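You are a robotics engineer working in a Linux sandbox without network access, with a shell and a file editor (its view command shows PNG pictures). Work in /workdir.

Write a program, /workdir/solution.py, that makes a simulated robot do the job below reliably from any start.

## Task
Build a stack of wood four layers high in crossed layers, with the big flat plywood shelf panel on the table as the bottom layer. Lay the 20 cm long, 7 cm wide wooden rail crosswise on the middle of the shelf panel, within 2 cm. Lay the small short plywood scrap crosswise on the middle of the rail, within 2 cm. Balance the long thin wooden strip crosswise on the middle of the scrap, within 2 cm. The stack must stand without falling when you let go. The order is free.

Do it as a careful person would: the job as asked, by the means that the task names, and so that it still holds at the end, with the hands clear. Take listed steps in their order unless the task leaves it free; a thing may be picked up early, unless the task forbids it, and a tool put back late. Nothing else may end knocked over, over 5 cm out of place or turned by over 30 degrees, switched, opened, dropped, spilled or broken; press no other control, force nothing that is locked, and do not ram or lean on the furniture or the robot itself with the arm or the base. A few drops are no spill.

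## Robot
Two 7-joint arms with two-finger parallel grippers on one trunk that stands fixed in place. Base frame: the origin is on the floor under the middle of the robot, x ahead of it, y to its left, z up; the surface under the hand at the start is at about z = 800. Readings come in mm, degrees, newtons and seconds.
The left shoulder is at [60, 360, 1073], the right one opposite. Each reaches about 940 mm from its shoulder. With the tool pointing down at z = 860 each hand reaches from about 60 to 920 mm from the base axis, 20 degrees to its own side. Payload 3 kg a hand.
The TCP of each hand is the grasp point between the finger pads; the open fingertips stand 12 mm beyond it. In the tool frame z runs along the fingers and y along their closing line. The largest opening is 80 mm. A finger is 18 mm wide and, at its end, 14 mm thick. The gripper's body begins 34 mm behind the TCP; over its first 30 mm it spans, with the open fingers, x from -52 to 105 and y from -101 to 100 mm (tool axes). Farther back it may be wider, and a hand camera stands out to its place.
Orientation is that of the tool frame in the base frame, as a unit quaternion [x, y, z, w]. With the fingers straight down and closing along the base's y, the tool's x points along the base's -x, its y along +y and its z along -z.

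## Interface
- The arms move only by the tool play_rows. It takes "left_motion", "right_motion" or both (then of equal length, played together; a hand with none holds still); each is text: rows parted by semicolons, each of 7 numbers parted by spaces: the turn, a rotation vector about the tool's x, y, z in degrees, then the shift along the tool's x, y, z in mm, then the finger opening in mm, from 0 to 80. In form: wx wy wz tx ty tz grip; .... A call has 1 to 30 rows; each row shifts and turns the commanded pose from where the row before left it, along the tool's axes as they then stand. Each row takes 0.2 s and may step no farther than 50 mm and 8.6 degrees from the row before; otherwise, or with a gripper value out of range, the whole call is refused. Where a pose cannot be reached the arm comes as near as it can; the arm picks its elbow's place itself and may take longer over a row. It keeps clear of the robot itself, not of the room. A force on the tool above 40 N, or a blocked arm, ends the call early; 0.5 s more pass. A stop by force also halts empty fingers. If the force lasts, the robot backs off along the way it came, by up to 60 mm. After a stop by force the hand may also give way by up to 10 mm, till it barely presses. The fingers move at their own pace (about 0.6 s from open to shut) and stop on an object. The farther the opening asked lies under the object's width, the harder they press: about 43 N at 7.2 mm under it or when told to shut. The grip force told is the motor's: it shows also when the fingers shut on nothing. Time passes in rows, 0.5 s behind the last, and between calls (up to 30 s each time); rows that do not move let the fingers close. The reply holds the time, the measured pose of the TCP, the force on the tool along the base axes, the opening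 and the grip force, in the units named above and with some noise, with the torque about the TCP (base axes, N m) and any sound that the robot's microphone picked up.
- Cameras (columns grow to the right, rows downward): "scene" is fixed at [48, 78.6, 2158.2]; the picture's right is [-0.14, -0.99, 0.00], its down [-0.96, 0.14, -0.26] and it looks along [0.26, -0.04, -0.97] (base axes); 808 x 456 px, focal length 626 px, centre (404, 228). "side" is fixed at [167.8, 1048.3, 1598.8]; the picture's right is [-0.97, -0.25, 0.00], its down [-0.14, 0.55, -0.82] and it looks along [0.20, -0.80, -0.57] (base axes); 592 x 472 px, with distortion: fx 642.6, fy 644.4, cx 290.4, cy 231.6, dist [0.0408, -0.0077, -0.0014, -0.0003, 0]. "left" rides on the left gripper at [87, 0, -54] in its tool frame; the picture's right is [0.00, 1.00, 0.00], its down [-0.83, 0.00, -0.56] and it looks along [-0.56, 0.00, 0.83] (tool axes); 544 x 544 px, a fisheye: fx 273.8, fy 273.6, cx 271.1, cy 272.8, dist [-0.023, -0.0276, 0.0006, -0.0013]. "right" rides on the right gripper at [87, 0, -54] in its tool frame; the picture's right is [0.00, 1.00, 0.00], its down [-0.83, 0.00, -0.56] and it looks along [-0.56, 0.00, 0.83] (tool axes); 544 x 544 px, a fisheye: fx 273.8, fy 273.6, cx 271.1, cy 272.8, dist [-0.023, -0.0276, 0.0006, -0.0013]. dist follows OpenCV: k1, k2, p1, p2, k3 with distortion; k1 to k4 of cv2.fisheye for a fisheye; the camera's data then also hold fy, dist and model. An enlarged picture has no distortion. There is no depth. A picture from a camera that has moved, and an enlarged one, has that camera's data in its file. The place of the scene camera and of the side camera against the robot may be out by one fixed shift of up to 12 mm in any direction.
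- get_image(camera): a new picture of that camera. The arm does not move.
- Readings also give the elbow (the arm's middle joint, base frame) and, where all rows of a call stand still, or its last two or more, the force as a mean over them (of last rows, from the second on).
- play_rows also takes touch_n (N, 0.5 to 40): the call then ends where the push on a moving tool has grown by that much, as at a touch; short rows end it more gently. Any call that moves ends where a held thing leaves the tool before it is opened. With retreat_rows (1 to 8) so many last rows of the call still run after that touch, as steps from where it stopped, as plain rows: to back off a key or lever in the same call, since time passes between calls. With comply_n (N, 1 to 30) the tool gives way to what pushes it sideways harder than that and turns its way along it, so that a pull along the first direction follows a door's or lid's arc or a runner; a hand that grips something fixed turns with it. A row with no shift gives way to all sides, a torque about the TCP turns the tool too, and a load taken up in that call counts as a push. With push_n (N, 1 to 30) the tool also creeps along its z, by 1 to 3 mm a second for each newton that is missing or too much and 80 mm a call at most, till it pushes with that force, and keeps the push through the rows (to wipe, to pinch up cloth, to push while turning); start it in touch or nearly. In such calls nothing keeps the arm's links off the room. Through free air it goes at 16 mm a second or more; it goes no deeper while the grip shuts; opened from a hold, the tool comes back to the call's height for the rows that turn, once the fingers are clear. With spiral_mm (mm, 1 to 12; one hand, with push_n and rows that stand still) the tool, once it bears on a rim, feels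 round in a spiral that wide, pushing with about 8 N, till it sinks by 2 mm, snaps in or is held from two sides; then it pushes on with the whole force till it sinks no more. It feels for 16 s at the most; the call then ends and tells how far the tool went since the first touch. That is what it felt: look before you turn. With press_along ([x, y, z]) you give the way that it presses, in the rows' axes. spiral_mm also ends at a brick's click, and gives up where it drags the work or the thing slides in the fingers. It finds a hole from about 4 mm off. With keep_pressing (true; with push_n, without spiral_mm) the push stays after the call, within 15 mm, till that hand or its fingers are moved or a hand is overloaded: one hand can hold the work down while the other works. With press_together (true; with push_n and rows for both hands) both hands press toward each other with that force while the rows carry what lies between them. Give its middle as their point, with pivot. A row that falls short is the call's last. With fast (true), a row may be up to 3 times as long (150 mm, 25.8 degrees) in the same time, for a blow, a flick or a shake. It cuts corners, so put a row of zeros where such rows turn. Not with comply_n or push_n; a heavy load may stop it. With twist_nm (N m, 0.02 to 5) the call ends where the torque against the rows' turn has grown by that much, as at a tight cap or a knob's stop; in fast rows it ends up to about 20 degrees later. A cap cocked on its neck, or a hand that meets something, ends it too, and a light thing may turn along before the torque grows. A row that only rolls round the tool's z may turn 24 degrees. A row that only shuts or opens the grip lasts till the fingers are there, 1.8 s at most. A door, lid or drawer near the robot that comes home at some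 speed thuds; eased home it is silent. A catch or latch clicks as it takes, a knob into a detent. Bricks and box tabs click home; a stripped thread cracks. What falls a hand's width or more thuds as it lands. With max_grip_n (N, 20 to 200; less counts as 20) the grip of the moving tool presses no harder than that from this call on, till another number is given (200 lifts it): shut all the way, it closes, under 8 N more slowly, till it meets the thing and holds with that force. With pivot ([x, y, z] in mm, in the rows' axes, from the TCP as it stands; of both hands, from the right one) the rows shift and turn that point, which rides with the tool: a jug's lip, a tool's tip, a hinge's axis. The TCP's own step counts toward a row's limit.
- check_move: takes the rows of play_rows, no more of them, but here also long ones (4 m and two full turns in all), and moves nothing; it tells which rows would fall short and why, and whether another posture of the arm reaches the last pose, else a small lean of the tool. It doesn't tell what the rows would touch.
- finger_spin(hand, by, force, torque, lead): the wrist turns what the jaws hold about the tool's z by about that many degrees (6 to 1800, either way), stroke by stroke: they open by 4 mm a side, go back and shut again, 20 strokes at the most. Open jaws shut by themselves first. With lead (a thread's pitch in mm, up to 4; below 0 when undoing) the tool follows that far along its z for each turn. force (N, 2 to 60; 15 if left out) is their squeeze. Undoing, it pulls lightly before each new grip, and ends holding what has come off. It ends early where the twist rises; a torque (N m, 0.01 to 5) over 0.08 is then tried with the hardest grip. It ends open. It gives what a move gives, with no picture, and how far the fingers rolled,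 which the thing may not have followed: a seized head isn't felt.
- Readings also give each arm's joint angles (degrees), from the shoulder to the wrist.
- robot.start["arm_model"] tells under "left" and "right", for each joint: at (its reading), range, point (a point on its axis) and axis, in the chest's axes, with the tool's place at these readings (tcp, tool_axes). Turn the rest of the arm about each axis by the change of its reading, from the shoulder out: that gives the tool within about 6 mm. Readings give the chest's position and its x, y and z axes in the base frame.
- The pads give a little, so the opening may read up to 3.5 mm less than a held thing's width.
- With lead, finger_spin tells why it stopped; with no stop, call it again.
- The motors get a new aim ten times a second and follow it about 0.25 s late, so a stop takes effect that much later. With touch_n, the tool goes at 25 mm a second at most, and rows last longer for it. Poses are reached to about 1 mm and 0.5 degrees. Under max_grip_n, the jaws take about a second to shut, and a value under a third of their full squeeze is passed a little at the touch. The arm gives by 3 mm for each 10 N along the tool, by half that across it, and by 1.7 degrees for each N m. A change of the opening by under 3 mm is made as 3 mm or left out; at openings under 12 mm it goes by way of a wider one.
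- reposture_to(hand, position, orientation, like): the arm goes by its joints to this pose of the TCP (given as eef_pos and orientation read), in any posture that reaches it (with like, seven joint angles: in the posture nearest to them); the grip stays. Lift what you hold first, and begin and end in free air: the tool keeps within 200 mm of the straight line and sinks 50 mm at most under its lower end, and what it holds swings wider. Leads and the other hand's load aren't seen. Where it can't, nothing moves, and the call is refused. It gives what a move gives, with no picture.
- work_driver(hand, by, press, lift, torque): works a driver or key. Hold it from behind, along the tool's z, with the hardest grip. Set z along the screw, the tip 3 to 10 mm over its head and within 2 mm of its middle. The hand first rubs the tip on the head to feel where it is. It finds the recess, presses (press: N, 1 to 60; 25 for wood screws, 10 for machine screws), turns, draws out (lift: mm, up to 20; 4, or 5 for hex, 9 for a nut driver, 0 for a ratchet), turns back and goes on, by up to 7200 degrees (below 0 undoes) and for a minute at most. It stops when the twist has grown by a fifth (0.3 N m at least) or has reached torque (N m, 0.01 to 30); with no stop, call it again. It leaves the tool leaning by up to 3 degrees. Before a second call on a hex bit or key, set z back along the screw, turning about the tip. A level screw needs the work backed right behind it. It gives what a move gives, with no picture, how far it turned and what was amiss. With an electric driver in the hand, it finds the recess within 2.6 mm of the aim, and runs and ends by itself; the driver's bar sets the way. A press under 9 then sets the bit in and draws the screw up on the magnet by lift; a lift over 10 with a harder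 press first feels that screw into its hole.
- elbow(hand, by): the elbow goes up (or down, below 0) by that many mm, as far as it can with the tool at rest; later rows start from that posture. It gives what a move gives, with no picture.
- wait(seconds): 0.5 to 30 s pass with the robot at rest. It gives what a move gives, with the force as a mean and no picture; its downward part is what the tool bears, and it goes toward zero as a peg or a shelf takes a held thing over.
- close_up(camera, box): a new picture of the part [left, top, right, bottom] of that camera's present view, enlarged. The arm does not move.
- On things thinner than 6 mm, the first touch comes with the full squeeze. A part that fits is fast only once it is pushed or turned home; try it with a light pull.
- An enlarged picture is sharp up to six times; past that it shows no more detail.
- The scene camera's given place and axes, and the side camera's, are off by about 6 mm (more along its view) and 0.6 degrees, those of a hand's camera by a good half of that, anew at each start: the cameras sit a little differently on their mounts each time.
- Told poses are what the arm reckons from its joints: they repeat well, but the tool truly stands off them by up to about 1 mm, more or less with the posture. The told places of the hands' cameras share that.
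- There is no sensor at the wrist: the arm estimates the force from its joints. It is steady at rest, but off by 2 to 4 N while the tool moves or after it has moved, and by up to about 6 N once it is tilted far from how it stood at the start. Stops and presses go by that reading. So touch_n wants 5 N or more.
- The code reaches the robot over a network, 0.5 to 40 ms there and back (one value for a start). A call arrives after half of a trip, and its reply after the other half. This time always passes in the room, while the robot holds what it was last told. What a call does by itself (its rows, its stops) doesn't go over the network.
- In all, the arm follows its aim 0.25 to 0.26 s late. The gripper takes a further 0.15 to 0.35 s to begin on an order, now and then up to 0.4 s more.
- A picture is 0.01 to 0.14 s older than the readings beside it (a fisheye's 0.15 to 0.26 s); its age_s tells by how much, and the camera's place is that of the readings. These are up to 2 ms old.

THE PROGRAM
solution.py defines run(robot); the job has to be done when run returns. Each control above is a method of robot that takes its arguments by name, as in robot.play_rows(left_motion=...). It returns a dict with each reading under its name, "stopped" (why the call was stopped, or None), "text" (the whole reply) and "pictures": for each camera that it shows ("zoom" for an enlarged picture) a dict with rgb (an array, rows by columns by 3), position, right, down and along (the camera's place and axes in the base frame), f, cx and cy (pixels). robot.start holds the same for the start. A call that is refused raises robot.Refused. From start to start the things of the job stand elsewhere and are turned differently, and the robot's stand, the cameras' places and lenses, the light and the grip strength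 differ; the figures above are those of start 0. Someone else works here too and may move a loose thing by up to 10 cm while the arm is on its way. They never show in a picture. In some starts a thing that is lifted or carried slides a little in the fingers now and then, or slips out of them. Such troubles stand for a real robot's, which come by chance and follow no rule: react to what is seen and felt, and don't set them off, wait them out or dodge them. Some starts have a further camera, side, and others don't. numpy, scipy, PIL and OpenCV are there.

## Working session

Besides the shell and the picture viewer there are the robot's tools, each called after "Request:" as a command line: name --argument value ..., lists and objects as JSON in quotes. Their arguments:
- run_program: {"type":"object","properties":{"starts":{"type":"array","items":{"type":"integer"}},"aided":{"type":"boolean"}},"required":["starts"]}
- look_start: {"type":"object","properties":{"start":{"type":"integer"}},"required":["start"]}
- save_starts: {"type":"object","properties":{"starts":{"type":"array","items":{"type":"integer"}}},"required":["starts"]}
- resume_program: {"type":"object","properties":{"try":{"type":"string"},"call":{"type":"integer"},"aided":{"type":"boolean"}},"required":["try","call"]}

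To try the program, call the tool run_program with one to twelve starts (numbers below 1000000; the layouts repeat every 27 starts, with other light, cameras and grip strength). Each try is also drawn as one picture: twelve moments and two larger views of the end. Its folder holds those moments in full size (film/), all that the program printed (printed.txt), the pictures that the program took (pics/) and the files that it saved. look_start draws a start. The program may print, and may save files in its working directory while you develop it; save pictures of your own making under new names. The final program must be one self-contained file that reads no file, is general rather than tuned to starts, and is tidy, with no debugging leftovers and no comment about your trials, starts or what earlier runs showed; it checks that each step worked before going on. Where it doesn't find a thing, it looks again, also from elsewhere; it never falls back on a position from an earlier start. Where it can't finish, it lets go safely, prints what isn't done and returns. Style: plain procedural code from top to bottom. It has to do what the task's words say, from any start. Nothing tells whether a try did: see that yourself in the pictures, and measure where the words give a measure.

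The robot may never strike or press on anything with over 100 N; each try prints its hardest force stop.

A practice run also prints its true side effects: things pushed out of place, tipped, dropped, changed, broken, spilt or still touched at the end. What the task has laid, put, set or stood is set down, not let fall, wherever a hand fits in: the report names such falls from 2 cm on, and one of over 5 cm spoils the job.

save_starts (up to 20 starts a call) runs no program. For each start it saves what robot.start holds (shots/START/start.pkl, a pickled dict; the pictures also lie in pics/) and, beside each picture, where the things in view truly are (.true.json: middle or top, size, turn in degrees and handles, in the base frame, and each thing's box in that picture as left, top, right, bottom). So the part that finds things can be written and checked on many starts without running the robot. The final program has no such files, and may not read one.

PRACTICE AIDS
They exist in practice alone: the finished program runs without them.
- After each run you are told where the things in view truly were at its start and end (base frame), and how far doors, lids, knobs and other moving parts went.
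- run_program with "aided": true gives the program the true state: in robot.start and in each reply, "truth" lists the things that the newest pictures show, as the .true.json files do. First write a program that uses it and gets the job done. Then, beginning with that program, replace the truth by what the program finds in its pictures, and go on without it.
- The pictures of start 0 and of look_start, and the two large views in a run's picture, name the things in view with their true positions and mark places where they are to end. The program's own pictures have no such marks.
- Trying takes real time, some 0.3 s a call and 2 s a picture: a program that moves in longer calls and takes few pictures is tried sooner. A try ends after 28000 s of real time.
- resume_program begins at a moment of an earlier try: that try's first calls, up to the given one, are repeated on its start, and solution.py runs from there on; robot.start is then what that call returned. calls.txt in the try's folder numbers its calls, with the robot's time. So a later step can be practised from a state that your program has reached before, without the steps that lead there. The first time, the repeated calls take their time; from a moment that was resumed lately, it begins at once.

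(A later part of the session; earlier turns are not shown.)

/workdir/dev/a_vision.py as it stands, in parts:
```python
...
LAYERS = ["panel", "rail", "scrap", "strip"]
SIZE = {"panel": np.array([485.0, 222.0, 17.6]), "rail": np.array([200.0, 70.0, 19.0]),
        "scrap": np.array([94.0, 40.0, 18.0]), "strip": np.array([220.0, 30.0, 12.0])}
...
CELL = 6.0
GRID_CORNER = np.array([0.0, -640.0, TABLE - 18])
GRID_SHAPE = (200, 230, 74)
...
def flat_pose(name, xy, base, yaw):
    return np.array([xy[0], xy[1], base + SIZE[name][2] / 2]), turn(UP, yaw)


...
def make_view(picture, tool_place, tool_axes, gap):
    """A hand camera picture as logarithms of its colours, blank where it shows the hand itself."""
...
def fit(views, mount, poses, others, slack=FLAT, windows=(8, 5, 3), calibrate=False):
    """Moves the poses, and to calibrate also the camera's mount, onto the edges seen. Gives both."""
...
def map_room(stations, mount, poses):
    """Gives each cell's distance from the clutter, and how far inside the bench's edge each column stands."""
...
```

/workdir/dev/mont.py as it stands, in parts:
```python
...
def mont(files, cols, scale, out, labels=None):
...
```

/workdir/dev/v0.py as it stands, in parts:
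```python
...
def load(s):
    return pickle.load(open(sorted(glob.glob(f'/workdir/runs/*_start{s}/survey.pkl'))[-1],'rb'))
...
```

```bash
cd /workdir; ls -la . dev runs; cat dev/a_vision.py
```

```text
.:
total 32
drwxr-xr-x  7 agent agent 4096 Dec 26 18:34 .
drwxr-xr-x 22 root  root  4096 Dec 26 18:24 ..
drwxr-xr-x  2 agent agent 4096 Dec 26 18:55 dev
drwxr-xr-x  2 agent agent 4096 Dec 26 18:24 pics
drwxr-xr-x 12 agent agent 4096 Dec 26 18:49 runs
drwxr-xr-x 42 agent agent 4096 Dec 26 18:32 shots
-rw-r--r--  1 agent agent 2492 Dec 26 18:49 solution.py
drwxr-xr-x  3 agent agent 4096 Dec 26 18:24 start0

dev:
total 388
drwxr-xr-x 2 agent agent   4096 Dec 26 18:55 .
drwxr-xr-x 7 agent agent   4096 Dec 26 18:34 ..
-rw-r--r-- 1 agent agent  18288 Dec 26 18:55 a_vision.py
-rw-r--r-- 1 agent agent   2492 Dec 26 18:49 collect.py
-rw-r--r-- 1 agent agent   1269 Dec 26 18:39 head0.py
-rw-r--r-- 1 agent agent   1394 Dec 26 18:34 lay.py
-rw-r--r-- 1 agent agent 300760 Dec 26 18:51 m1.png
-rw-r--r-- 1 agent agent    627 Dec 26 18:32 mont.py
-rw-r--r-- 1 agent agent   3225 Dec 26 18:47 ste.py
-rw-r--r-- 1 agent agent    592 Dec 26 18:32 summ.py
-rw-r--r-- 1 agent agent    742 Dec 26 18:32 summ2.py
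-rw-r--r-- 1 agent agent    386 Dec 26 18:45 t1.py
-rw-r--r-- 1 agent agent    937 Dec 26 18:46 t2.py
-rw-r--r-- 1 agent agent    651 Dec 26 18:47 t3.py
-rw-r--r-- 1 agent agent   1327 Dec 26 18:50 t4.py
-rw-r--r-- 1 agent agent   1133 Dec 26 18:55 t5.py
-rw-r--r-- 1 agent agent    724 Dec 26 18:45 v0.py
-rw-r--r-- 1 agent agent  11110 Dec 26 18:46 vis.py

runs:
total 48
drwxr-xr-x 12 agent agent 4096 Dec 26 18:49 .
drwxr-xr-x  7 agent agent 4096 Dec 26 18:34 ..
drwxr-xr-x  4 agent agent 4096 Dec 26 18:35 003_start0
drwxr-xr-x  4 agent agent 4096 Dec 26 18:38 004_start18
drwxr-xr-x  4 agent agent 4096 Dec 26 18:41 005_start26
drwxr-xr-x  4 agent agent 4096 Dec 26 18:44 006_start2
drwxr-xr-x  4 agent agent 4096 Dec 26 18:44 006_start21
drwxr-xr-x  4 agent agent 4096 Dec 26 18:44 006_start6
drwxr-xr-x  4 agent agent 4096 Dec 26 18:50 007_start1
drwxr-xr-x  4 agent agent 4096 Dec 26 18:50 007_start13
drwxr-xr-x  4 agent agent 4096 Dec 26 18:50 007_start21
drwxr-xr-x  4 agent agent 4096 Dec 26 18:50 007_start6
"""Stacks rail, scrap and strip crosswise on the shelf panel, with the left arm.

The hand camera surveys the bench: the pieces are found by their outlines, the clutter by stereo.
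A piece that the hand cannot get round is first slid clear under the fingertips. Every step is
checked, and the next one is chosen from where the pieces are then seen to lie.

Lengths are in mm and angles in degrees. A piece's pose is (centre, axes), with x along its length.
A hand pose is (x, y, z, yaw, pitch, roll), with all angles zero when the fingers point down.
"""
from types import SimpleNamespace

import cv2
import numpy as np
from scipy import ndimage, optimize
from scipy.spatial.transform import Rotation

TABLE = 800.0
LAYERS = ["panel", "rail", "scrap", "strip"]
SIZE = {"panel": np.array([485.0, 222.0, 17.6]), "rail": np.array([200.0, 70.0, 19.0]),
        "scrap": np.array([94.0, 40.0, 18.0]), "strip": np.array([220.0, 30.0, 12.0])}

UP = np.array([0.0, 0.0, 1.0])
SIDES = np.array([[1.0, 0, 0], [-1, 0, 0], [0, 1, 0], [0, -1, 0]])
FINGERS_DOWN = np.diag([-1.0, 1.0, -1.0])
SHOULDER = np.array([60.0, 360.0, 1073.0])
CAMERA_ON_TOOL = np.array([87.0, 0.0, -54.0])
MOUNT_SPREAD = np.array([3, 3, 3, 0.3, 0.3, 0.3])  # how far the camera may sit off its given place
FLAT = (30, 30, 0, 0, 0, 10)                       # how far a fit may shift and turn a piece that lies flat
ANY_WAY = (30, 30, 10, 15, 15, 10)                 # and one that may lean on another

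CELL = 6.0
GRID_CORNER = np.array([0.0, -640.0, TABLE - 18])
GRID_SHAPE = (200, 230, 74)


# ---------------------------------------------------------------- geometry

def turn(axis, degrees):
    return Rotation.from_rotvec(np.radians(degrees) * np.asarray(axis, float)).as_matrix()


def unit(vectors):
    return vectors / (np.linalg.norm(vectors, axis=-1, keepdims=True) + 1e-9)


def lattice(*ticks):
    return np.stack(np.meshgrid(*ticks, indexing="ij"), -1).reshape(-1, len(ticks)).astype(float)


def heading(pose):
    return np.degrees(np.arctan2(pose[1][1, 0], pose[1][0, 0]))


def flat_pose(name, xy, base, yaw):
    return np.array([xy[0], xy[1], base + SIZE[name][2] / 2]), turn(UP, yaw)


def is_flat(pose):
    return pose[1][2, 2] > 0.99999


def top_of(name, pose):
    return pose[0][2] + SIZE[name][2] / 2


def without(poses, *names):
    return {name: pose for name, pose in poses.items() if name not in names}


def box_distance(points, name, pose):
    """Distance of points from a piece, below zero inside it."""
    out = np.abs((points - pose[0]) @ pose[1]) - SIZE[name] / 2
    return np.linalg.norm(np.maximum(out, 0), axis=-1) + np.minimum(out.max(-1), 0)


def underside(name, pose):
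    """Points spread over a piece's lower face."""
    length, width, height = SIZE[name]
    points = lattice(np.linspace(-0.5, 0.5, 13) * length, [-width / 2, 0, width / 2], [-height / 2])
    return points @ pose[1].T + pose[0]


def overlap(name, pose, other, other_pose):
    """How deep two pieces reach into each other as seen from above; below zero if they are apart."""
    depths = []
    for axis in (*pose[1].T[:2], *other_pose[1].T[:2]):
        axis = unit(axis * [1, 1, 0])
        reach = np.abs(axis @ pose[1]) @ SIZE[name] / 2 + np.abs(axis @ other_pose[1]) @ SIZE[other] / 2
        depths.append(reach - abs(axis @ (pose[0] - other_pose[0])))
    return min(depths)


def box_in_way(origin, rays, low, high, reach=np.inf):
    """Which rays meet the box before they have gone `reach` times their length."""
    rays = np.where(np.abs(rays) < 1e-9, 1e-9, rays)
    a, b = (np.asarray(low) - origin) / rays, (np.asarray(high) - origin) / rays
    enter, leave = np.minimum(a, b).max(-1), np.maximum(a, b).min(-1)
    return (enter < leave) & (leave > 0) & (enter < reach)


# ---------------------------------------------------------------- pictures

def make_view(picture, tool_place, tool_axes, gap):
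    """A hand camera picture as logarithms of its colours, blank where it shows the hand itself."""
    view = {key: picture[key] for key in ("f", "fy", "cx", "cy", "dist")}
    view["place"] = np.array(picture["position"], float)
    view["axes"] = Rotation.from_matrix(np.array([picture["right"], picture["down"], picture["along"]]).T).as_matrix()
    rows, cols = picture["rgb"].shape[:2]
    u, v = np.meshgrid((np.arange(cols) - view["cx"]) / view["f"], (np.arange(rows) - view["cy"]) / view["fy"])
    radius = np.hypot(u, v) + 1e-9
    angles = np.linspace(0, 1.2, 200)
    angle = np.interp(radius, angles * np.polyval([*view["dist"][::-1], 1], angles ** 2), angles)
    rays = np.dstack([u * np.sin(angle) / radius, v * np.sin(angle) / radius, np.cos(angle)])
    rays = rays @ view["axes"].T @ tool_axes
    eye = (view["place"] - tool_place) @ tool_axes
    blind = (radius > 1.0) | box_in_way(eye, rays, [-50, -125, -120], [32, 125, -30])
    for side in (-1, 1):
        for z_low, z_high, thickness in ((-10, 15, 19), (-45, -10, 31)):
            y_low, y_high = sorted([side * (gap / 2 - 3), side * (gap / 2 + thickness)])
            blind |= box_in_way(eye, rays, [-13, y_low, z_low], [13, y_high, z_high])
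    view["colour"] = np.where(blind[..., None], np.nan, np.log(picture["rgb"] + 15.0)).astype("f4")
    # The pieces are paler and less red than the bench.
    view["tone"] = 1.6 * view["colour"][..., 1] - 0.6 * view["colour"][..., 0]
    return view


def camera(view, mount):
    """Place and axes of a view's camera, corrected for how it sits on its mount."""
    return view["place"] + view["axes"] @ mount[:3], view["axes"] @ turn(mount[3:], 1)


def sample(view, mount, points, layer="tone"):
    """The view's values at points of the room; NaN where it does not show them."""
    place, axes = camera(view, mount)
    rays = ((points - place) @ axes).reshape(len(points), -1, 3)
    aside = np.hypot(rays[..., 0], rays[..., 1]) + 1e-9
    angle = np.arctan2(aside, rays[..., 2])
    scale = np.where(angle < 1.1, angle * np.polyval([*view["dist"][::-1], 1], angle ** 2), 9.0) / aside
    u = view["cx"] + view["f"] * scale * rays[..., 0]
    v = view["cy"] + view["fy"] * scale * rays[..., 1]
    values = cv2.remap(view[layer], u.astype("f4"), v.astype("f4"), cv2.INTER_LINEAR, borderValue=(np.nan,) * 4)
    return values.reshape(points.shape[:-1] + view[layer].shape[2:])


# ---------------------------------------------------------------- finding the pieces

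def propose(views, mount, base, centre=(560, 50), span=1300, step=2.5, count=5):
    """For each piece, the likeliest poses lying flat at height `base`, by its outline in all views."""
    n = int(span / step) // 2 * 2 + 1
    ticks = (np.arange(n) - n // 2) * step
    xs, ys = np.meshgrid(centre[0] + ticks, centre[1] + ticks)
    slopes = []
    for view in views:
        tones = [sample(view, mount, np.dstack([xs, ys, np.full_like(xs, z)])) for z in (base, base + 16)]
        foot, top = (np.gradient(cv2.GaussianBlur(tone, (5, 5), 1.0), step) for tone in tones)
        slopes.append((foot, top, (view["place"][0] - xs).astype("f4"), (view["place"][1] - ys).astype("f4")))
    seen_by = sum(np.isfinite(top[0] + top[1]).astype("f4") for _, top, _, _ in slopes)
    best = {name: (np.zeros((n, n), "f4"), np.zeros((n, n))) for name in LAYERS}
    for yaw in np.arange(0, 90, 2.0):
        spin = cv2.getRotationMatrix2D((n // 2, n // 2), yaw, 1)
        edges = []
        for angle in np.radians(yaw + np.array([0, 180, 90, 270])):
            c, s = np.float32(np.cos(angle)), np.float32(np.sin(angle))
            total = 0
            for foot, top, dx, dy in slopes:
                # A side that faces the camera ends at its foot, one that faces away at its top.
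                gy, gx = np.where(dx * c + dy * s > 0, foot, top)
                fall = -(gx * c + gy * s)
                fall = np.fmax(np.maximum(fall, -0.3 * fall) - np.abs(gx * s - gy * c), 0)
                total = total + cv2.dilate(fall / (fall + 0.02), np.ones((3, 3), "u1"))
            edges.append(cv2.warpAffine(total / (seen_by + 0.5), spin, (n, n)))
        for name, (scores, yaws) in best.items():
            length, width = np.round(SIZE[name][:2] / step).astype(int).tolist()
            for extra, a, b in ((0, length, width), (90, width, length)):
                score = (np.roll(cv2.blur(edges[0], (1, b)), -(a // 2), 1) * np.roll(cv2.blur(edges[1], (1, b)), a // 2, 1)
                         * np.roll(cv2.blur(edges[2], (a, 1)), -(b // 2), 0) * np.roll(cv2.blur(edges[3], (a, 1)), b // 2, 0))
                score = cv2.warpAffine(score, spin, (n, n), flags=cv2.INTER_LINEAR | cv2.WARP_INVERSE_MAP)
                yaws[score > scores] = yaw + extra
                np.maximum(scores, score, out=scores)
    proposals = {name: [] for name in LAYERS}
    for name, (scores, yaws) in best.items():
        for _ in range(count):
            i, j = np.unravel_index(scores.argmax(), scores.shape)
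            proposals[name].append(flat_pose(name, (xs[i, j], ys[i, j]), base, yaws[i, j]))
            cv2.circle(scores, (int(j), int(i)), int(25 / step), 0, -1)
    return proposals


def find_edges(view, mount, name, pose, others, window):
    """Looks for a piece's edges within `window` of where its pose puts them, stretch by stretch."""
    half, (centre, axes) = SIZE[name] / 2, pose
    place, view_axes = camera(view, mount)
    eye = (place - centre) @ axes
    spots, sides, facing, stretches = [], [], [], []
    for side, normal in enumerate(SIDES):
        along = np.abs(np.cross(normal, UP))
        length = along @ half - 3
        faces_camera = eye @ normal > np.abs(normal) @ half
        for part in np.linspace(-length, length, max(2, round(length / 9)) * 7).reshape(-1, 7):
            stretch = len(spots)
            for height in (half[2], -half[2])[:1 + faces_camera]:
                spots.append(normal * half + part[:, None] * along + height * UP)
                sides.append(side)
                facing.append(faces_camera)
                stretches.append(stretch)
    spots, normals = np.array(spots), SIDES[sides]
    offsets = np.arange(-window - 4, window + 4.1, 0.5)
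    profiles = sample(view, mount, (spots[:, :, None] + offsets[:, None] * normals[:, None, None]) @ axes.T + centre).mean(1)
    for other, (c, a) in others.items():
        box = SIZE[other] / 2 + [2, 2, -1.5]
        hidden = box_in_way((place - c) @ a, (spots @ axes.T + centre - place) @ a, -box, box, 1.0)
        profiles[hidden.any(1)] = np.nan
    fall = -2 * ndimage.gaussian_filter1d(profiles, 1.6, axis=1, order=1, radius=5)
    shown = np.isfinite(fall[:, np.abs(offsets) <= 2]).all(1)
    strength = np.nan_to_num(np.maximum(fall, -0.4 * fall))
    peaks = (strength >= np.roll(strength, 1, 1)) & (strength > np.roll(strength, -1, 1)) & (np.abs(offsets) <= window)
    rows = np.arange(len(spots))
    i = (strength * peaks * (1 - 0.5 * (offsets / window) ** 2)).argmax(1).clip(1, len(offsets) - 2)
    before, at, after = (strength[rows, i + k] for k in (-1, 0, 1))
    offset = offsets[i] + 0.25 * np.clip((before - after) / np.minimum(before - 2 * at + after, -1e-9), -2, 2)
    rays = ((spots[:, 3] + offset[:, None] * normals) @ axes.T + centre - place) @ view_axes
    return SimpleNamespace(ray=rays[shown], side=np.array(sides)[shown], facing=np.array(facing)[shown],
                           stretch=np.array(stretches)[shown], contrast=(at * peaks[rows, i])[shown],
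                           noise=0.5 + 0.0015 * np.linalg.norm(rays[shown], axis=1))


def edge_misses(view, mount, name, pose, edges):
    """How far outside the piece each edge lies; on a side that faces the camera, from its top or its foot."""
    place, view_axes = camera(view, mount)
    half, normals = SIZE[name] / 2, SIDES[edges.side]
    eye, rays = (place - pose[0]) @ pose[1], edges.ray @ view_axes.T @ pose[1]
    top, foot = (((eye + rays * ((z - eye[2]) / rays[:, 2:])) * normals).sum(1) - np.abs(normals) @ half
                 for z in (half[2], -half[2]))
    return np.where(edges.facing & (np.abs(foot) < np.abs(top)), foot, top)


def fit(views, mount, poses, others, slack=FLAT, windows=(8, 5, 3), calibrate=False):
    """Moves the poses, and to calibrate also the camera's mount, onto the edges seen. Gives both."""
    spread = np.concatenate([np.tile(slack, len(poses)), MOUNT_SPREAD * calibrate])
    free = spread > 0
    start = np.concatenate([np.zeros(6 * len(poses)), mount])

    def unpack(values):
        x = start.copy()
        x[free] = values * spread[free]
        return {name: (centre + step[:3], turn(step[3:], 1) @ axes)
                for (name, (centre, axes)), step in zip(poses.items(), x.reshape(-1, 6))}, x[-6:]

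    def errors(values):
        moved, seat = unpack(values)
        misses = np.concatenate([edge_misses(view, seat, name, moved[name], e) / e.noise for view, name, e in found])
        return np.concatenate([np.sign(misses) * np.sqrt(np.log1p(misses ** 2)) * weights, values])

    values = start[free] / spread[free]
    for window in windows:
        moved, seat = unpack(values)
        found = [(view, name, find_edges(view, seat, name, pose, without({**others, **moved}, name), window))
                 for view in views for name, pose in moved.items()]
        weights = np.concatenate([e.contrast / (e.contrast + 0.02) * np.sqrt(2 / np.bincount(e.side)[e.side])
                                  for _, _, e in found])
        values = optimize.least_squares(errors, values, max_nfev=15, x_scale="jac").x
    return unpack(values)


def edge_support(views, mount, name, pose, others):
    """For each of a piece's sides, the share of it in sight that shows an edge; NaN if it is out of sight."""
    good, count = np.zeros(4), np.zeros(4)
    for view in views:
        e = find_edges(view, mount, name, pose, others, 4)
        marks = (np.abs(edge_misses(view, mount, name, pose, e)) < 0.6 + 1.3 * e.noise) * np.clip(e.contrast / 0.025, 0, 1)
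        for stretch in set(e.stretch):
            rows = e.stretch == stretch
            good[e.side[rows][0]] += marks[rows].max()
            count[e.side[rows][0]] += 1
    return np.where(count > 0, good / np.maximum(count, 1), np.nan)


def likeness(views, mount, name, pose, others):
    """From 0 to 1, how well the views bear the pose out; NaN unless they show an end and a long side."""
    shares = edge_support(views, mount, name, pose, others)
    if np.isnan(shares[:2]).all() or np.isnan(shares[2:]).all():
        return np.nan
    return 0.5 * (np.nanmean(shares) + min(np.nanmean(shares[:2]), np.nanmean(shares[2:])))


# ---------------------------------------------------------------- mapping the clutter

def depth_map(first, second, mount, size=720, f=250.0, shifts=96):
    """Stereo between two views, for a made-up camera that looks straight down from the first."""
    a, b = camera(first, mount)[0], camera(second, mount)[0]
    right = unit(b - a)
    down = unit(np.cross(-UP, right))
    axes = np.column_stack([right, down, np.cross(right, down)])
    u, v = np.meshgrid((np.arange(-shifts, size) - size / 2) / f, (np.arange(size) - size / 2) / f)
    rays = np.dstack([u, v, np.ones_like(u)]) @ axes.T
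    images, shown = [], []
    for view, place in ((first, a), (second, b)):
        colour = sample(view, mount, place + rays, "colour")
        shown.append(cv2.erode(np.isfinite(colour[..., 0]).astype("u1"), np.ones((9, 9), "u1")) > 0)
        colour = cv2.GaussianBlur(np.nan_to_num(colour, nan=4.5), (0, 0), 0.7)
        images.append(np.clip((colour - 2.8) * 90, 0, 255).astype("u1"))
    matcher = cv2.StereoSGBM_create(0, shifts, 5, P1=300, P2=3000, disp12MaxDiff=1, preFilterCap=31, uniquenessRatio=8,
                                    speckleWindowSize=60, speckleRange=1, mode=cv2.STEREO_SGBM_MODE_HH)
    shift = matcher.compute(*images) / 16.0
    rows, cols = np.indices(shift.shape)
    matched = (shift > 4) & shown[0] & shown[1][rows, np.clip(cols - shift.astype(int), 0, cols)]
    baseline = np.linalg.norm(b - a)
    depth = np.where(matched, f * baseline / np.maximum(shift, 1), np.nan)[:, shifts:]
    return SimpleNamespace(place=a, axes=axes, depth=depth.astype("f4"), f=f, baseline=baseline)


def map_room(stations, mount, poses):
    """Gives each cell's distance from the clutter, and how far inside the bench's edge each column stands."""
    cells = (GRID_CORNER + CELL * np.moveaxis(np.indices(GRID_SHAPE), 0, -1)).astype("f4")
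    solid, empty = np.zeros((2, *GRID_SHAPE), int)
    for views in stations:
        for first, second in zip(views, views[1:] + views[:1]):
            d = depth_map(first, second, mount)
            x, y, z = (d.axes.T.astype("f4") @ (cells - d.place.astype("f4")).reshape(-1, 3).T).reshape(3, GRID_SHAPE[0], -1)
            middle = len(d.depth) / 2
            seen = cv2.remap(d.depth, x / z * d.f + middle, y / z * d.f + middle, cv2.INTER_NEAREST, borderValue=np.nan)
            slack = CELL + 0.3 * z ** 2 / (d.f * d.baseline)
            solid += (np.abs(seen - z) < slack).reshape(GRID_SHAPE)
            empty += (seen - z >= slack).reshape(GRID_SHAPE)
    filled = (solid >= 2) & (2 * solid >= empty)
    bench = ndimage.binary_opening(ndimage.binary_closing(filled[..., :8].any(-1), iterations=3), iterations=2)
    apart = cells[..., 2] > TABLE + 27
    for name, pose in poses.items():
        apart[..., :24] &= box_distance(cells[..., :24, :] - 10 * UP, name, pose) > 18
    filled &= apart
    labels, _ = ndimage.label(filled, np.ones((3, 3, 3)))
    filled &= (np.bincount(labels.ravel()) >= 25)[labels]
    # What no camera has seen through counts as filled, under a surface or close to one.
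    unseen = (empty < 2) & apart
    filled |= unseen & np.logical_or.accumulate(filled[..., ::-1], -1)[..., ::-1]
    filled = ndimage.binary_dilation(filled, iterations=8, mask=unseen & (empty == 0))
    filled[..., :8] = filled[..., 8:9]
    return (ndimage.distance_transform_edt(~filled, CELL).astype("f4"),
            ndimage.distance_transform_edt(ndimage.binary_fill_holes(bench), CELL))


def look_up(grid, points):
    """A grid's values at points of the room."""
    index = ((points - GRID_CORNER) / CELL)[..., :grid.ndim].reshape(-1, grid.ndim)
    return ndimage.map_coordinates(grid, index.T, order=1, mode="nearest").reshape(points.shape[:-1])
```

```bash
cd /workdir; cat dev/collect.py; cat dev/t5.py; cat dev/lay.py; cat dev/mont.py; nproc; free -g
```

```text
import numpy as np, pickle, time
from scipy.spatial.transform import Rotation as Rot
DOWN=np.diag([-1.,1,-1])
def ori(yaw,pitch=0):
    return Rot.from_euler('z',yaw,degrees=True).as_matrix()@DOWN@Rot.from_euler('y',pitch,degrees=True).as_matrix()
S={}
def pose(h):
    return np.array(S['r'][h+'_eef_pos']),Rot.from_quat(S['r'][h+'_orientation']).as_matrix()
def move(robot,h,p1,R1,grip=0):
    p,R=S[h]; p1=np.array(p1,float)
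    w=Rot.from_matrix(R.T@R1).as_rotvec()
    n=int(max(1,np.ceil(np.linalg.norm(p1-p)/40),np.ceil(np.degrees(np.linalg.norm(w))/8)))
    rows=[]
    for i in range(n):
        t=R.T@(p1-p)/n
        rows.append(' '.join('%.3f'%x for x in [*np.degrees(w/n),*t,grip]))
        R=R@Rot.from_rotvec(w/n).as_matrix()
    rows+=['0 0 0 0 0 0 %d'%grip]*2
    S['r']=r=robot.play_rows(**{h+'_motion':';'.join(rows)})
    S[h]=(p1,R1)
    p,R=pose(h)
    S['log'].append((p1,R1,p,R,r[h+'_joint angles'],r['stopped']))
    return r
def reach(p,R):
    s=np.array([60,360,1073.]); c=p-207*R[:,2]; d=s-c; d-=R[:,2]*(d@R[:,2]); w=c+88*d/np.linalg.norm(d)
    return np.linalg.norm(w-s)
def run(robot):
    S['r']=robot.start; S['log']=[]; views=[]; truth={}
    def note(r):
        T=r['truth']; T=T['things'] if isinstance(T,dict) else T
        for t in T: truth[t['name']]=t
    note(robot.start)
    for h in ('left','right'):
        S[h]=pose(h); p,R=S[h]; move(robot,h,[p[0],p[1],1230],R)
    move(robot,'right',[330,-620,1230],ori(0))
    P=truth['plywood shelf panel']['centre']; C=truth['plywood scrap']['centre']
    far=max((truth[n]['centre'] for n in ('plywood scrap','fir rail','fir trim strip')),key=lambda c:c[0])
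    for k,(x,y,yaw) in enumerate([(330,280,0),(P[0]-80,P[1]+80,20),(far[0]-110,far[1]-50,10),(far[0],far[1]+120,-90)]):
        cam=np.array([x,y,1270.])
        for pitch in (0,-15):
            R=ori(yaw,pitch)
            if reach(cam-R@[87,0,-54],R)<675: break
        while reach(cam-R@[87,0,-54],R)>675:
            cam[:2]+=(np.array([60,360])-cam[:2])*0.02
        for a in np.radians([45,165,285]):
            d=29*np.array([np.cos(a),np.sin(a),0])
            move(robot,'left',cam+d-R@[87,0,-54],R)
            r=robot.get_image(camera='left'); note(r)
            views.append(dict(r['pictures']['left'],station=k,tool=pose('left')))
    r=robot.get_image(camera='scene'); note(r)
    pickle.dump(dict(views=views,gap=0,truth=truth,log=S['log'],scene=r['pictures']['scene'],model=robot.start['arm_model']),open('survey.pkl','wb'))
import sys,time,glob,pickle
from a_vision import *
np.set_printoptions(precision=2,suppress=True,linewidth=170)
TN={'panel':'plywood shelf panel','rail':'fir rail','scrap':'plywood scrap','strip':'fir trim strip'}
for f in sorted(glob.glob('/workdir/runs/00[67]*/survey.pkl')):
    d=pickle.load(open(f,'rb')); V=[make_view(v,*v['tool'],d.get('gap',80)) for v in d['views']]
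    t0=time.time(); m=np.zeros(6); K=V[::3]
    F=propose(K,m,800); t1=time.time(); P={}; o=[]
    for n in LAYERS:
        T=d['truth'][TN[n]]; C=[]
        for c in F[n]:
            p,m2=fit(K,m,{n:c},P,calibrate=not P,windows=(10,6,4,3))
            C.append((np.nan_to_num(likeness(K,m2,n,p[n],P)),p[n],m2))
        o.append(n+' '+' '.join('%.2f%s'%(c[0],'*' if np.hypot(*(c[1][0][:2]-T['centre'][:2]))<8 else '') for c in C))
        b=max(C,key=lambda c:c[0]); P[n]=b[1]
        P,m=fit(K,b[2],P,{},calibrate=True,windows=(6,4,3))
    P,m=fit(V,m,P,{},calibrate=True,windows=(4,3))
    print(f[14:25],' | '.join(o)); print('   mount',m,'err',*[(P[n][0]-d['truth'][TN[n]]['centre'])[:2].round(1) for n in P],'t',round(t1-t0,1),round(time.time()-t1,1))
import pickle, json, glob, sys, os
import numpy as np, cv2
N=['plywood shelf panel','fir rail','plywood scrap','fir trim strip','brad nailer','tape measure','screw carton']
def truth(s):
    th={}
    for f in glob.glob(f'/workdir/shots/{s}/pics/*.true.json'):
        for t in json.load(open(f))['things']: th[t['name']]=t
    return th
def rect(t):
    a=np.radians(t['yaw']); u=np.array([np.cos(a),np.sin(a)]); v=np.array([-u[1],u[0]])
    c=np.array(t['centre'][:2]); L,W=t['size'][:2]
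    return np.array([c+i*u*L/2+j*v*W/2 for i,j in((1,1),(1,-1),(-1,-1),(-1,1))])
if __name__=='__main__':
    from mont import mont
    ims=[]
    for s in range(27):
        th=truth(s); off=np.array(th['brad nailer']['centre'][:2])-[556,60]
        im=np.full((640,620,3),255,np.uint8)
        P=lambda p:np.stack([440-(p[:,1]-off[1]),820-(p[:,0]-off[0])],1).astype(np.int32)
        th['tape measure']=dict(centre=[515+off[0],165+off[1]],yaw=160,size=[72,32]); th['screw carton']=dict(centre=[738+off[0],199+off[1]],yaw=77,size=[137,86])
        for n,c in zip(N,[(150,200,230),(0,120,255),(0,180,0),(255,0,0),(120,120,120),(0,0,0),(200,200,200)]):
            cv2.fillPoly(im,[P(rect(th[n]))],c)
        cv2.putText(im,f'{s} off {off[0]:.0f},{off[1]:.0f}',(250,40),0,1.2,(0,0,0),3)
        cv2.rectangle(im,(0,0),(619,639),(0,0,0),3)
        ims.append(im)
    mont(ims,7,0.36,'/workdir/dev/m1.png')
import sys, cv2, numpy as np
def mont(files, cols, scale, out, labels=None):
    ims=[]
    for i,f in enumerate(files):
        im=cv2.imread(f) if isinstance(f,str) else f
        im=cv2.resize(im,None,fx=scale,fy=scale,interpolation=cv2.INTER_AREA)
        if labels: cv2.putText(im,str(labels[i]),(4,16),0,0.55,(0,255,255),2)
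        ims.append(im)
    h=max(i.shape[0] for i in ims); w=max(i.shape[1] for i in ims)
    rows=(len(ims)+cols-1)//cols
    M=np.zeros((rows*h,cols*w,3),np.uint8)
    for k,im in enumerate(ims):
        M[k//cols*h:k//cols*h+im.shape[0],k%cols*w:k%cols*w+im.shape[1]]=im
    cv2.imwrite(out,M)
2
               total        used        free      shared  buff/cache   available
Mem:               3           0           3           0           0           3
Swap:              0           0           0
```

View /workdir/start0/pics/000_scene.png

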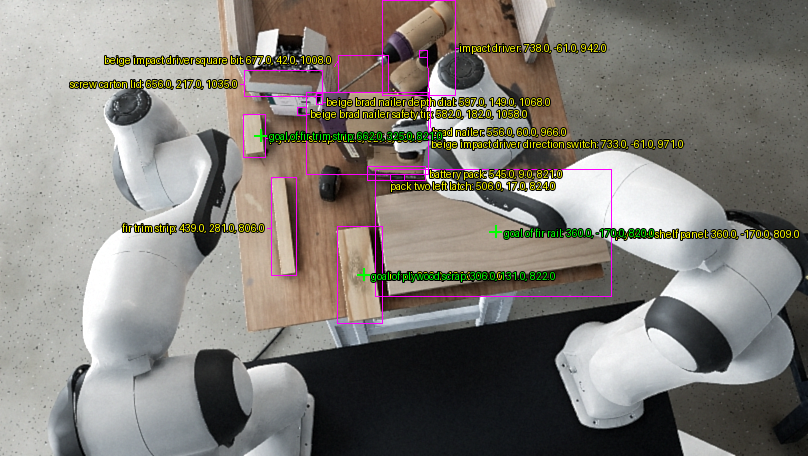

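View /workdir/start0/pics/000_side.png

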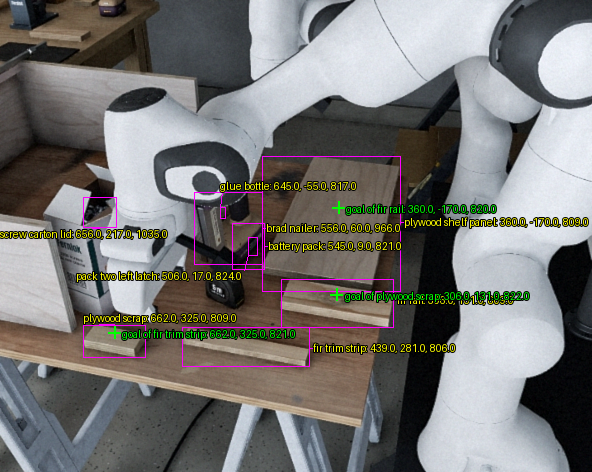

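```bash
cd /workdir/dev; python lay.py; python - <<'E'
import pickle,pprint
d=pickle.load(open('/workdir/shots/0/start.pkl','rb'))
print(d.keys())
pprint.pprint(d['arm_model']['left'],width=200)
E
```

```text
dict_keys(['stopped', 'text', 'time', 'left_eef_pos', 'left_orientation', 'left_wrist_force', 'left_moment', 'left_finger_gap', 'left_gripper_force', 'left_joint angles', 'left_elbow', 'right_eef_pos', 'right_orientation', 'right_wrist_force', 'right_moment', 'right_finger_gap', 'right_gripper_force', 'right_joint angles', 'right_elbow', 'chest position', 'chest axes', 'pictures', 'arm_model'])
{'at': [-9.02, -12.97, 2.63, 140.94, 0.74, 52.02, -6.98],
 'axis': [[0.0, 0.0, -1.0], [-0.1568, 0.9876, 0.0], [0.2217, 0.0352, -0.9745], [-0.1125, 0.9936, 0.0103], [-0.7825, -0.095, 0.6154], [-0.1204, 0.9927, 0.0001], [0.0, -0.0001, 1.0]],
 'point': [[60.0, 360.0, 0.0], [60.0, 360.0, 0.0], [-10.1, 348.9, 307.9], [69.8, 357.7, 326.4], [420.8, 399.3, 155.2], [420.8, 399.3, 155.2], [508.2, 409.9, 48.2]],
 'range': [[-164.0, 164.0], [-99.0, 99.0], [-164.0, 164.0], [6.0, 174.0], [-164.0, 164.0], [-33.0, 179.0], [-209.0, 119.0]],
 'slides': [False, False, False, False, False, False, False],
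 'tcp': [508.2, 409.9, -51.8],
 'tool_axes': [[-1.0, 0.0012, 0.0], [0.0012, 1.0, 0.0001], [0.0, 0.0001, -1.0]]}
```

View /workdir/dev/m1.png

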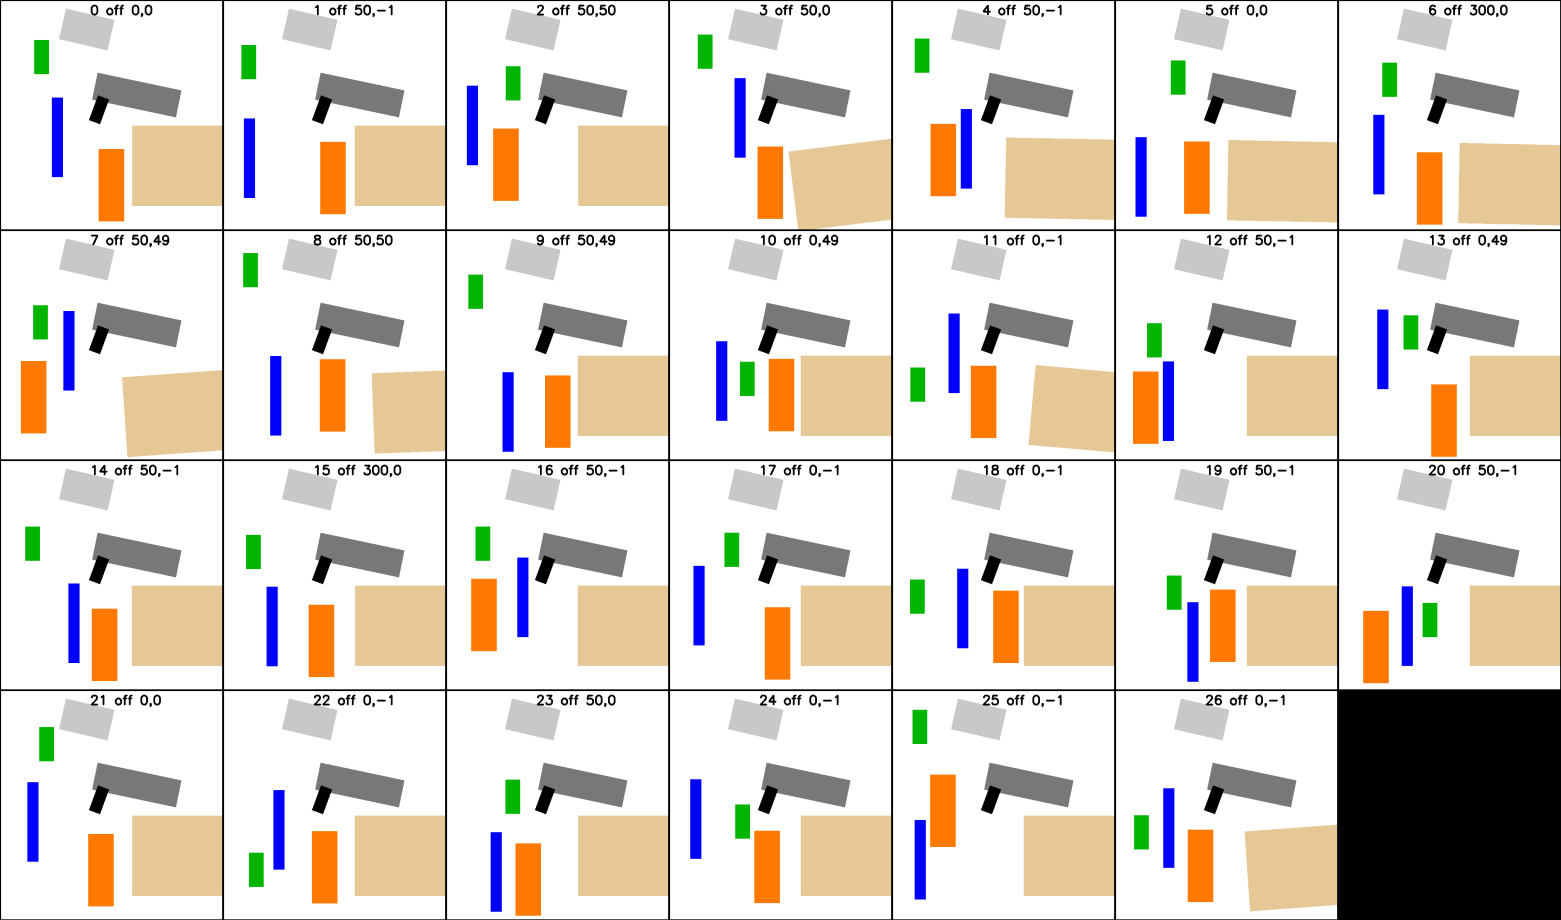

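```bash
cd /workdir/dev; cat > t6.py <<'E'
import sys,time,glob,pickle
from a_vision import *
from mont import mont
np.set_printoptions(precision=2,suppress=True,linewidth=170)
TN={'panel':'plywood shelf panel','rail':'fir rail','scrap':'plywood scrap','strip':'fir trim strip'}
def tpose(d,n):
    T=d['truth'][TN[n]]; return flat_pose(n,T['centre'],800,T['yaw'])
def draw(dist,bench,P,title=''):
    filled=dist==0
    h=np.where(filled.any(-1),GRID_SHAPE[2]-1-filled[...,::-1].argmax(-1),0)*CELL+GRID_CORNER[2]
    im=cv2.applyColorMap(np.clip((h-800)/400*255,0,255).astype('u1'),cv2.COLORMAP_JET)
    im[~filled.any(-1)]=(255,255,255); im[(~filled.any(-1))&(bench>0)]=(190,200,210)
    im=cv2.resize(im[::-1,::-1],None,fx=3,fy=3,interpolation=cv2.INTER_NEAREST).copy()
    for n,p in P.items():
        c=np.array([[1,1,0],[1,-1,0],[-1,-1,0],[-1,1,0]])*SIZE[n]/2@p[1].T+p[0]
        ij=(c-GRID_CORNER)[:,:2]/CELL
        cv2.polylines(im,[np.stack([(GRID_SHAPE[1]-.5-ij[:,1])*3,(GRID_SHAPE[0]-.5-ij[:,0])*3],1).astype(np.int32)],True,(0,0,0),1)
    cv2.putText(im,title,(10,590),0,0.8,(0,0,0),2)
    return im
if __name__=='__main__':
  ims=[]
  for f in sorted(glob.glob('/workdir/runs/007*/survey.pkl')):
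    d=pickle.load(open(f,'rb')); V=[make_view(v,*v['tool'],d.get('gap',80)) for v in d['views']]
    P={n:tpose(d,n) for n in LAYERS}
    P,m=fit(V,np.zeros(6),P,{},calibrate=True,windows=(8,5,3))
    t0=time.time(); dist,bench=map_room([V[i:i+3] for i in range(0,len(V),3)],m,P); print(time.time()-t0)
    pickle.dump((dist,bench,P,m),open('map_%s.pkl'%f.split('/')[3].split('start')[1],'wb'))
    ims.append(draw(dist,bench,P,f[14:25]))
  mont(ims,2,1,'m1.png')
E
python t6.py
```

```text
6.009097337722778
5.729550123214722
5.499636173248291
5.687899112701416
```

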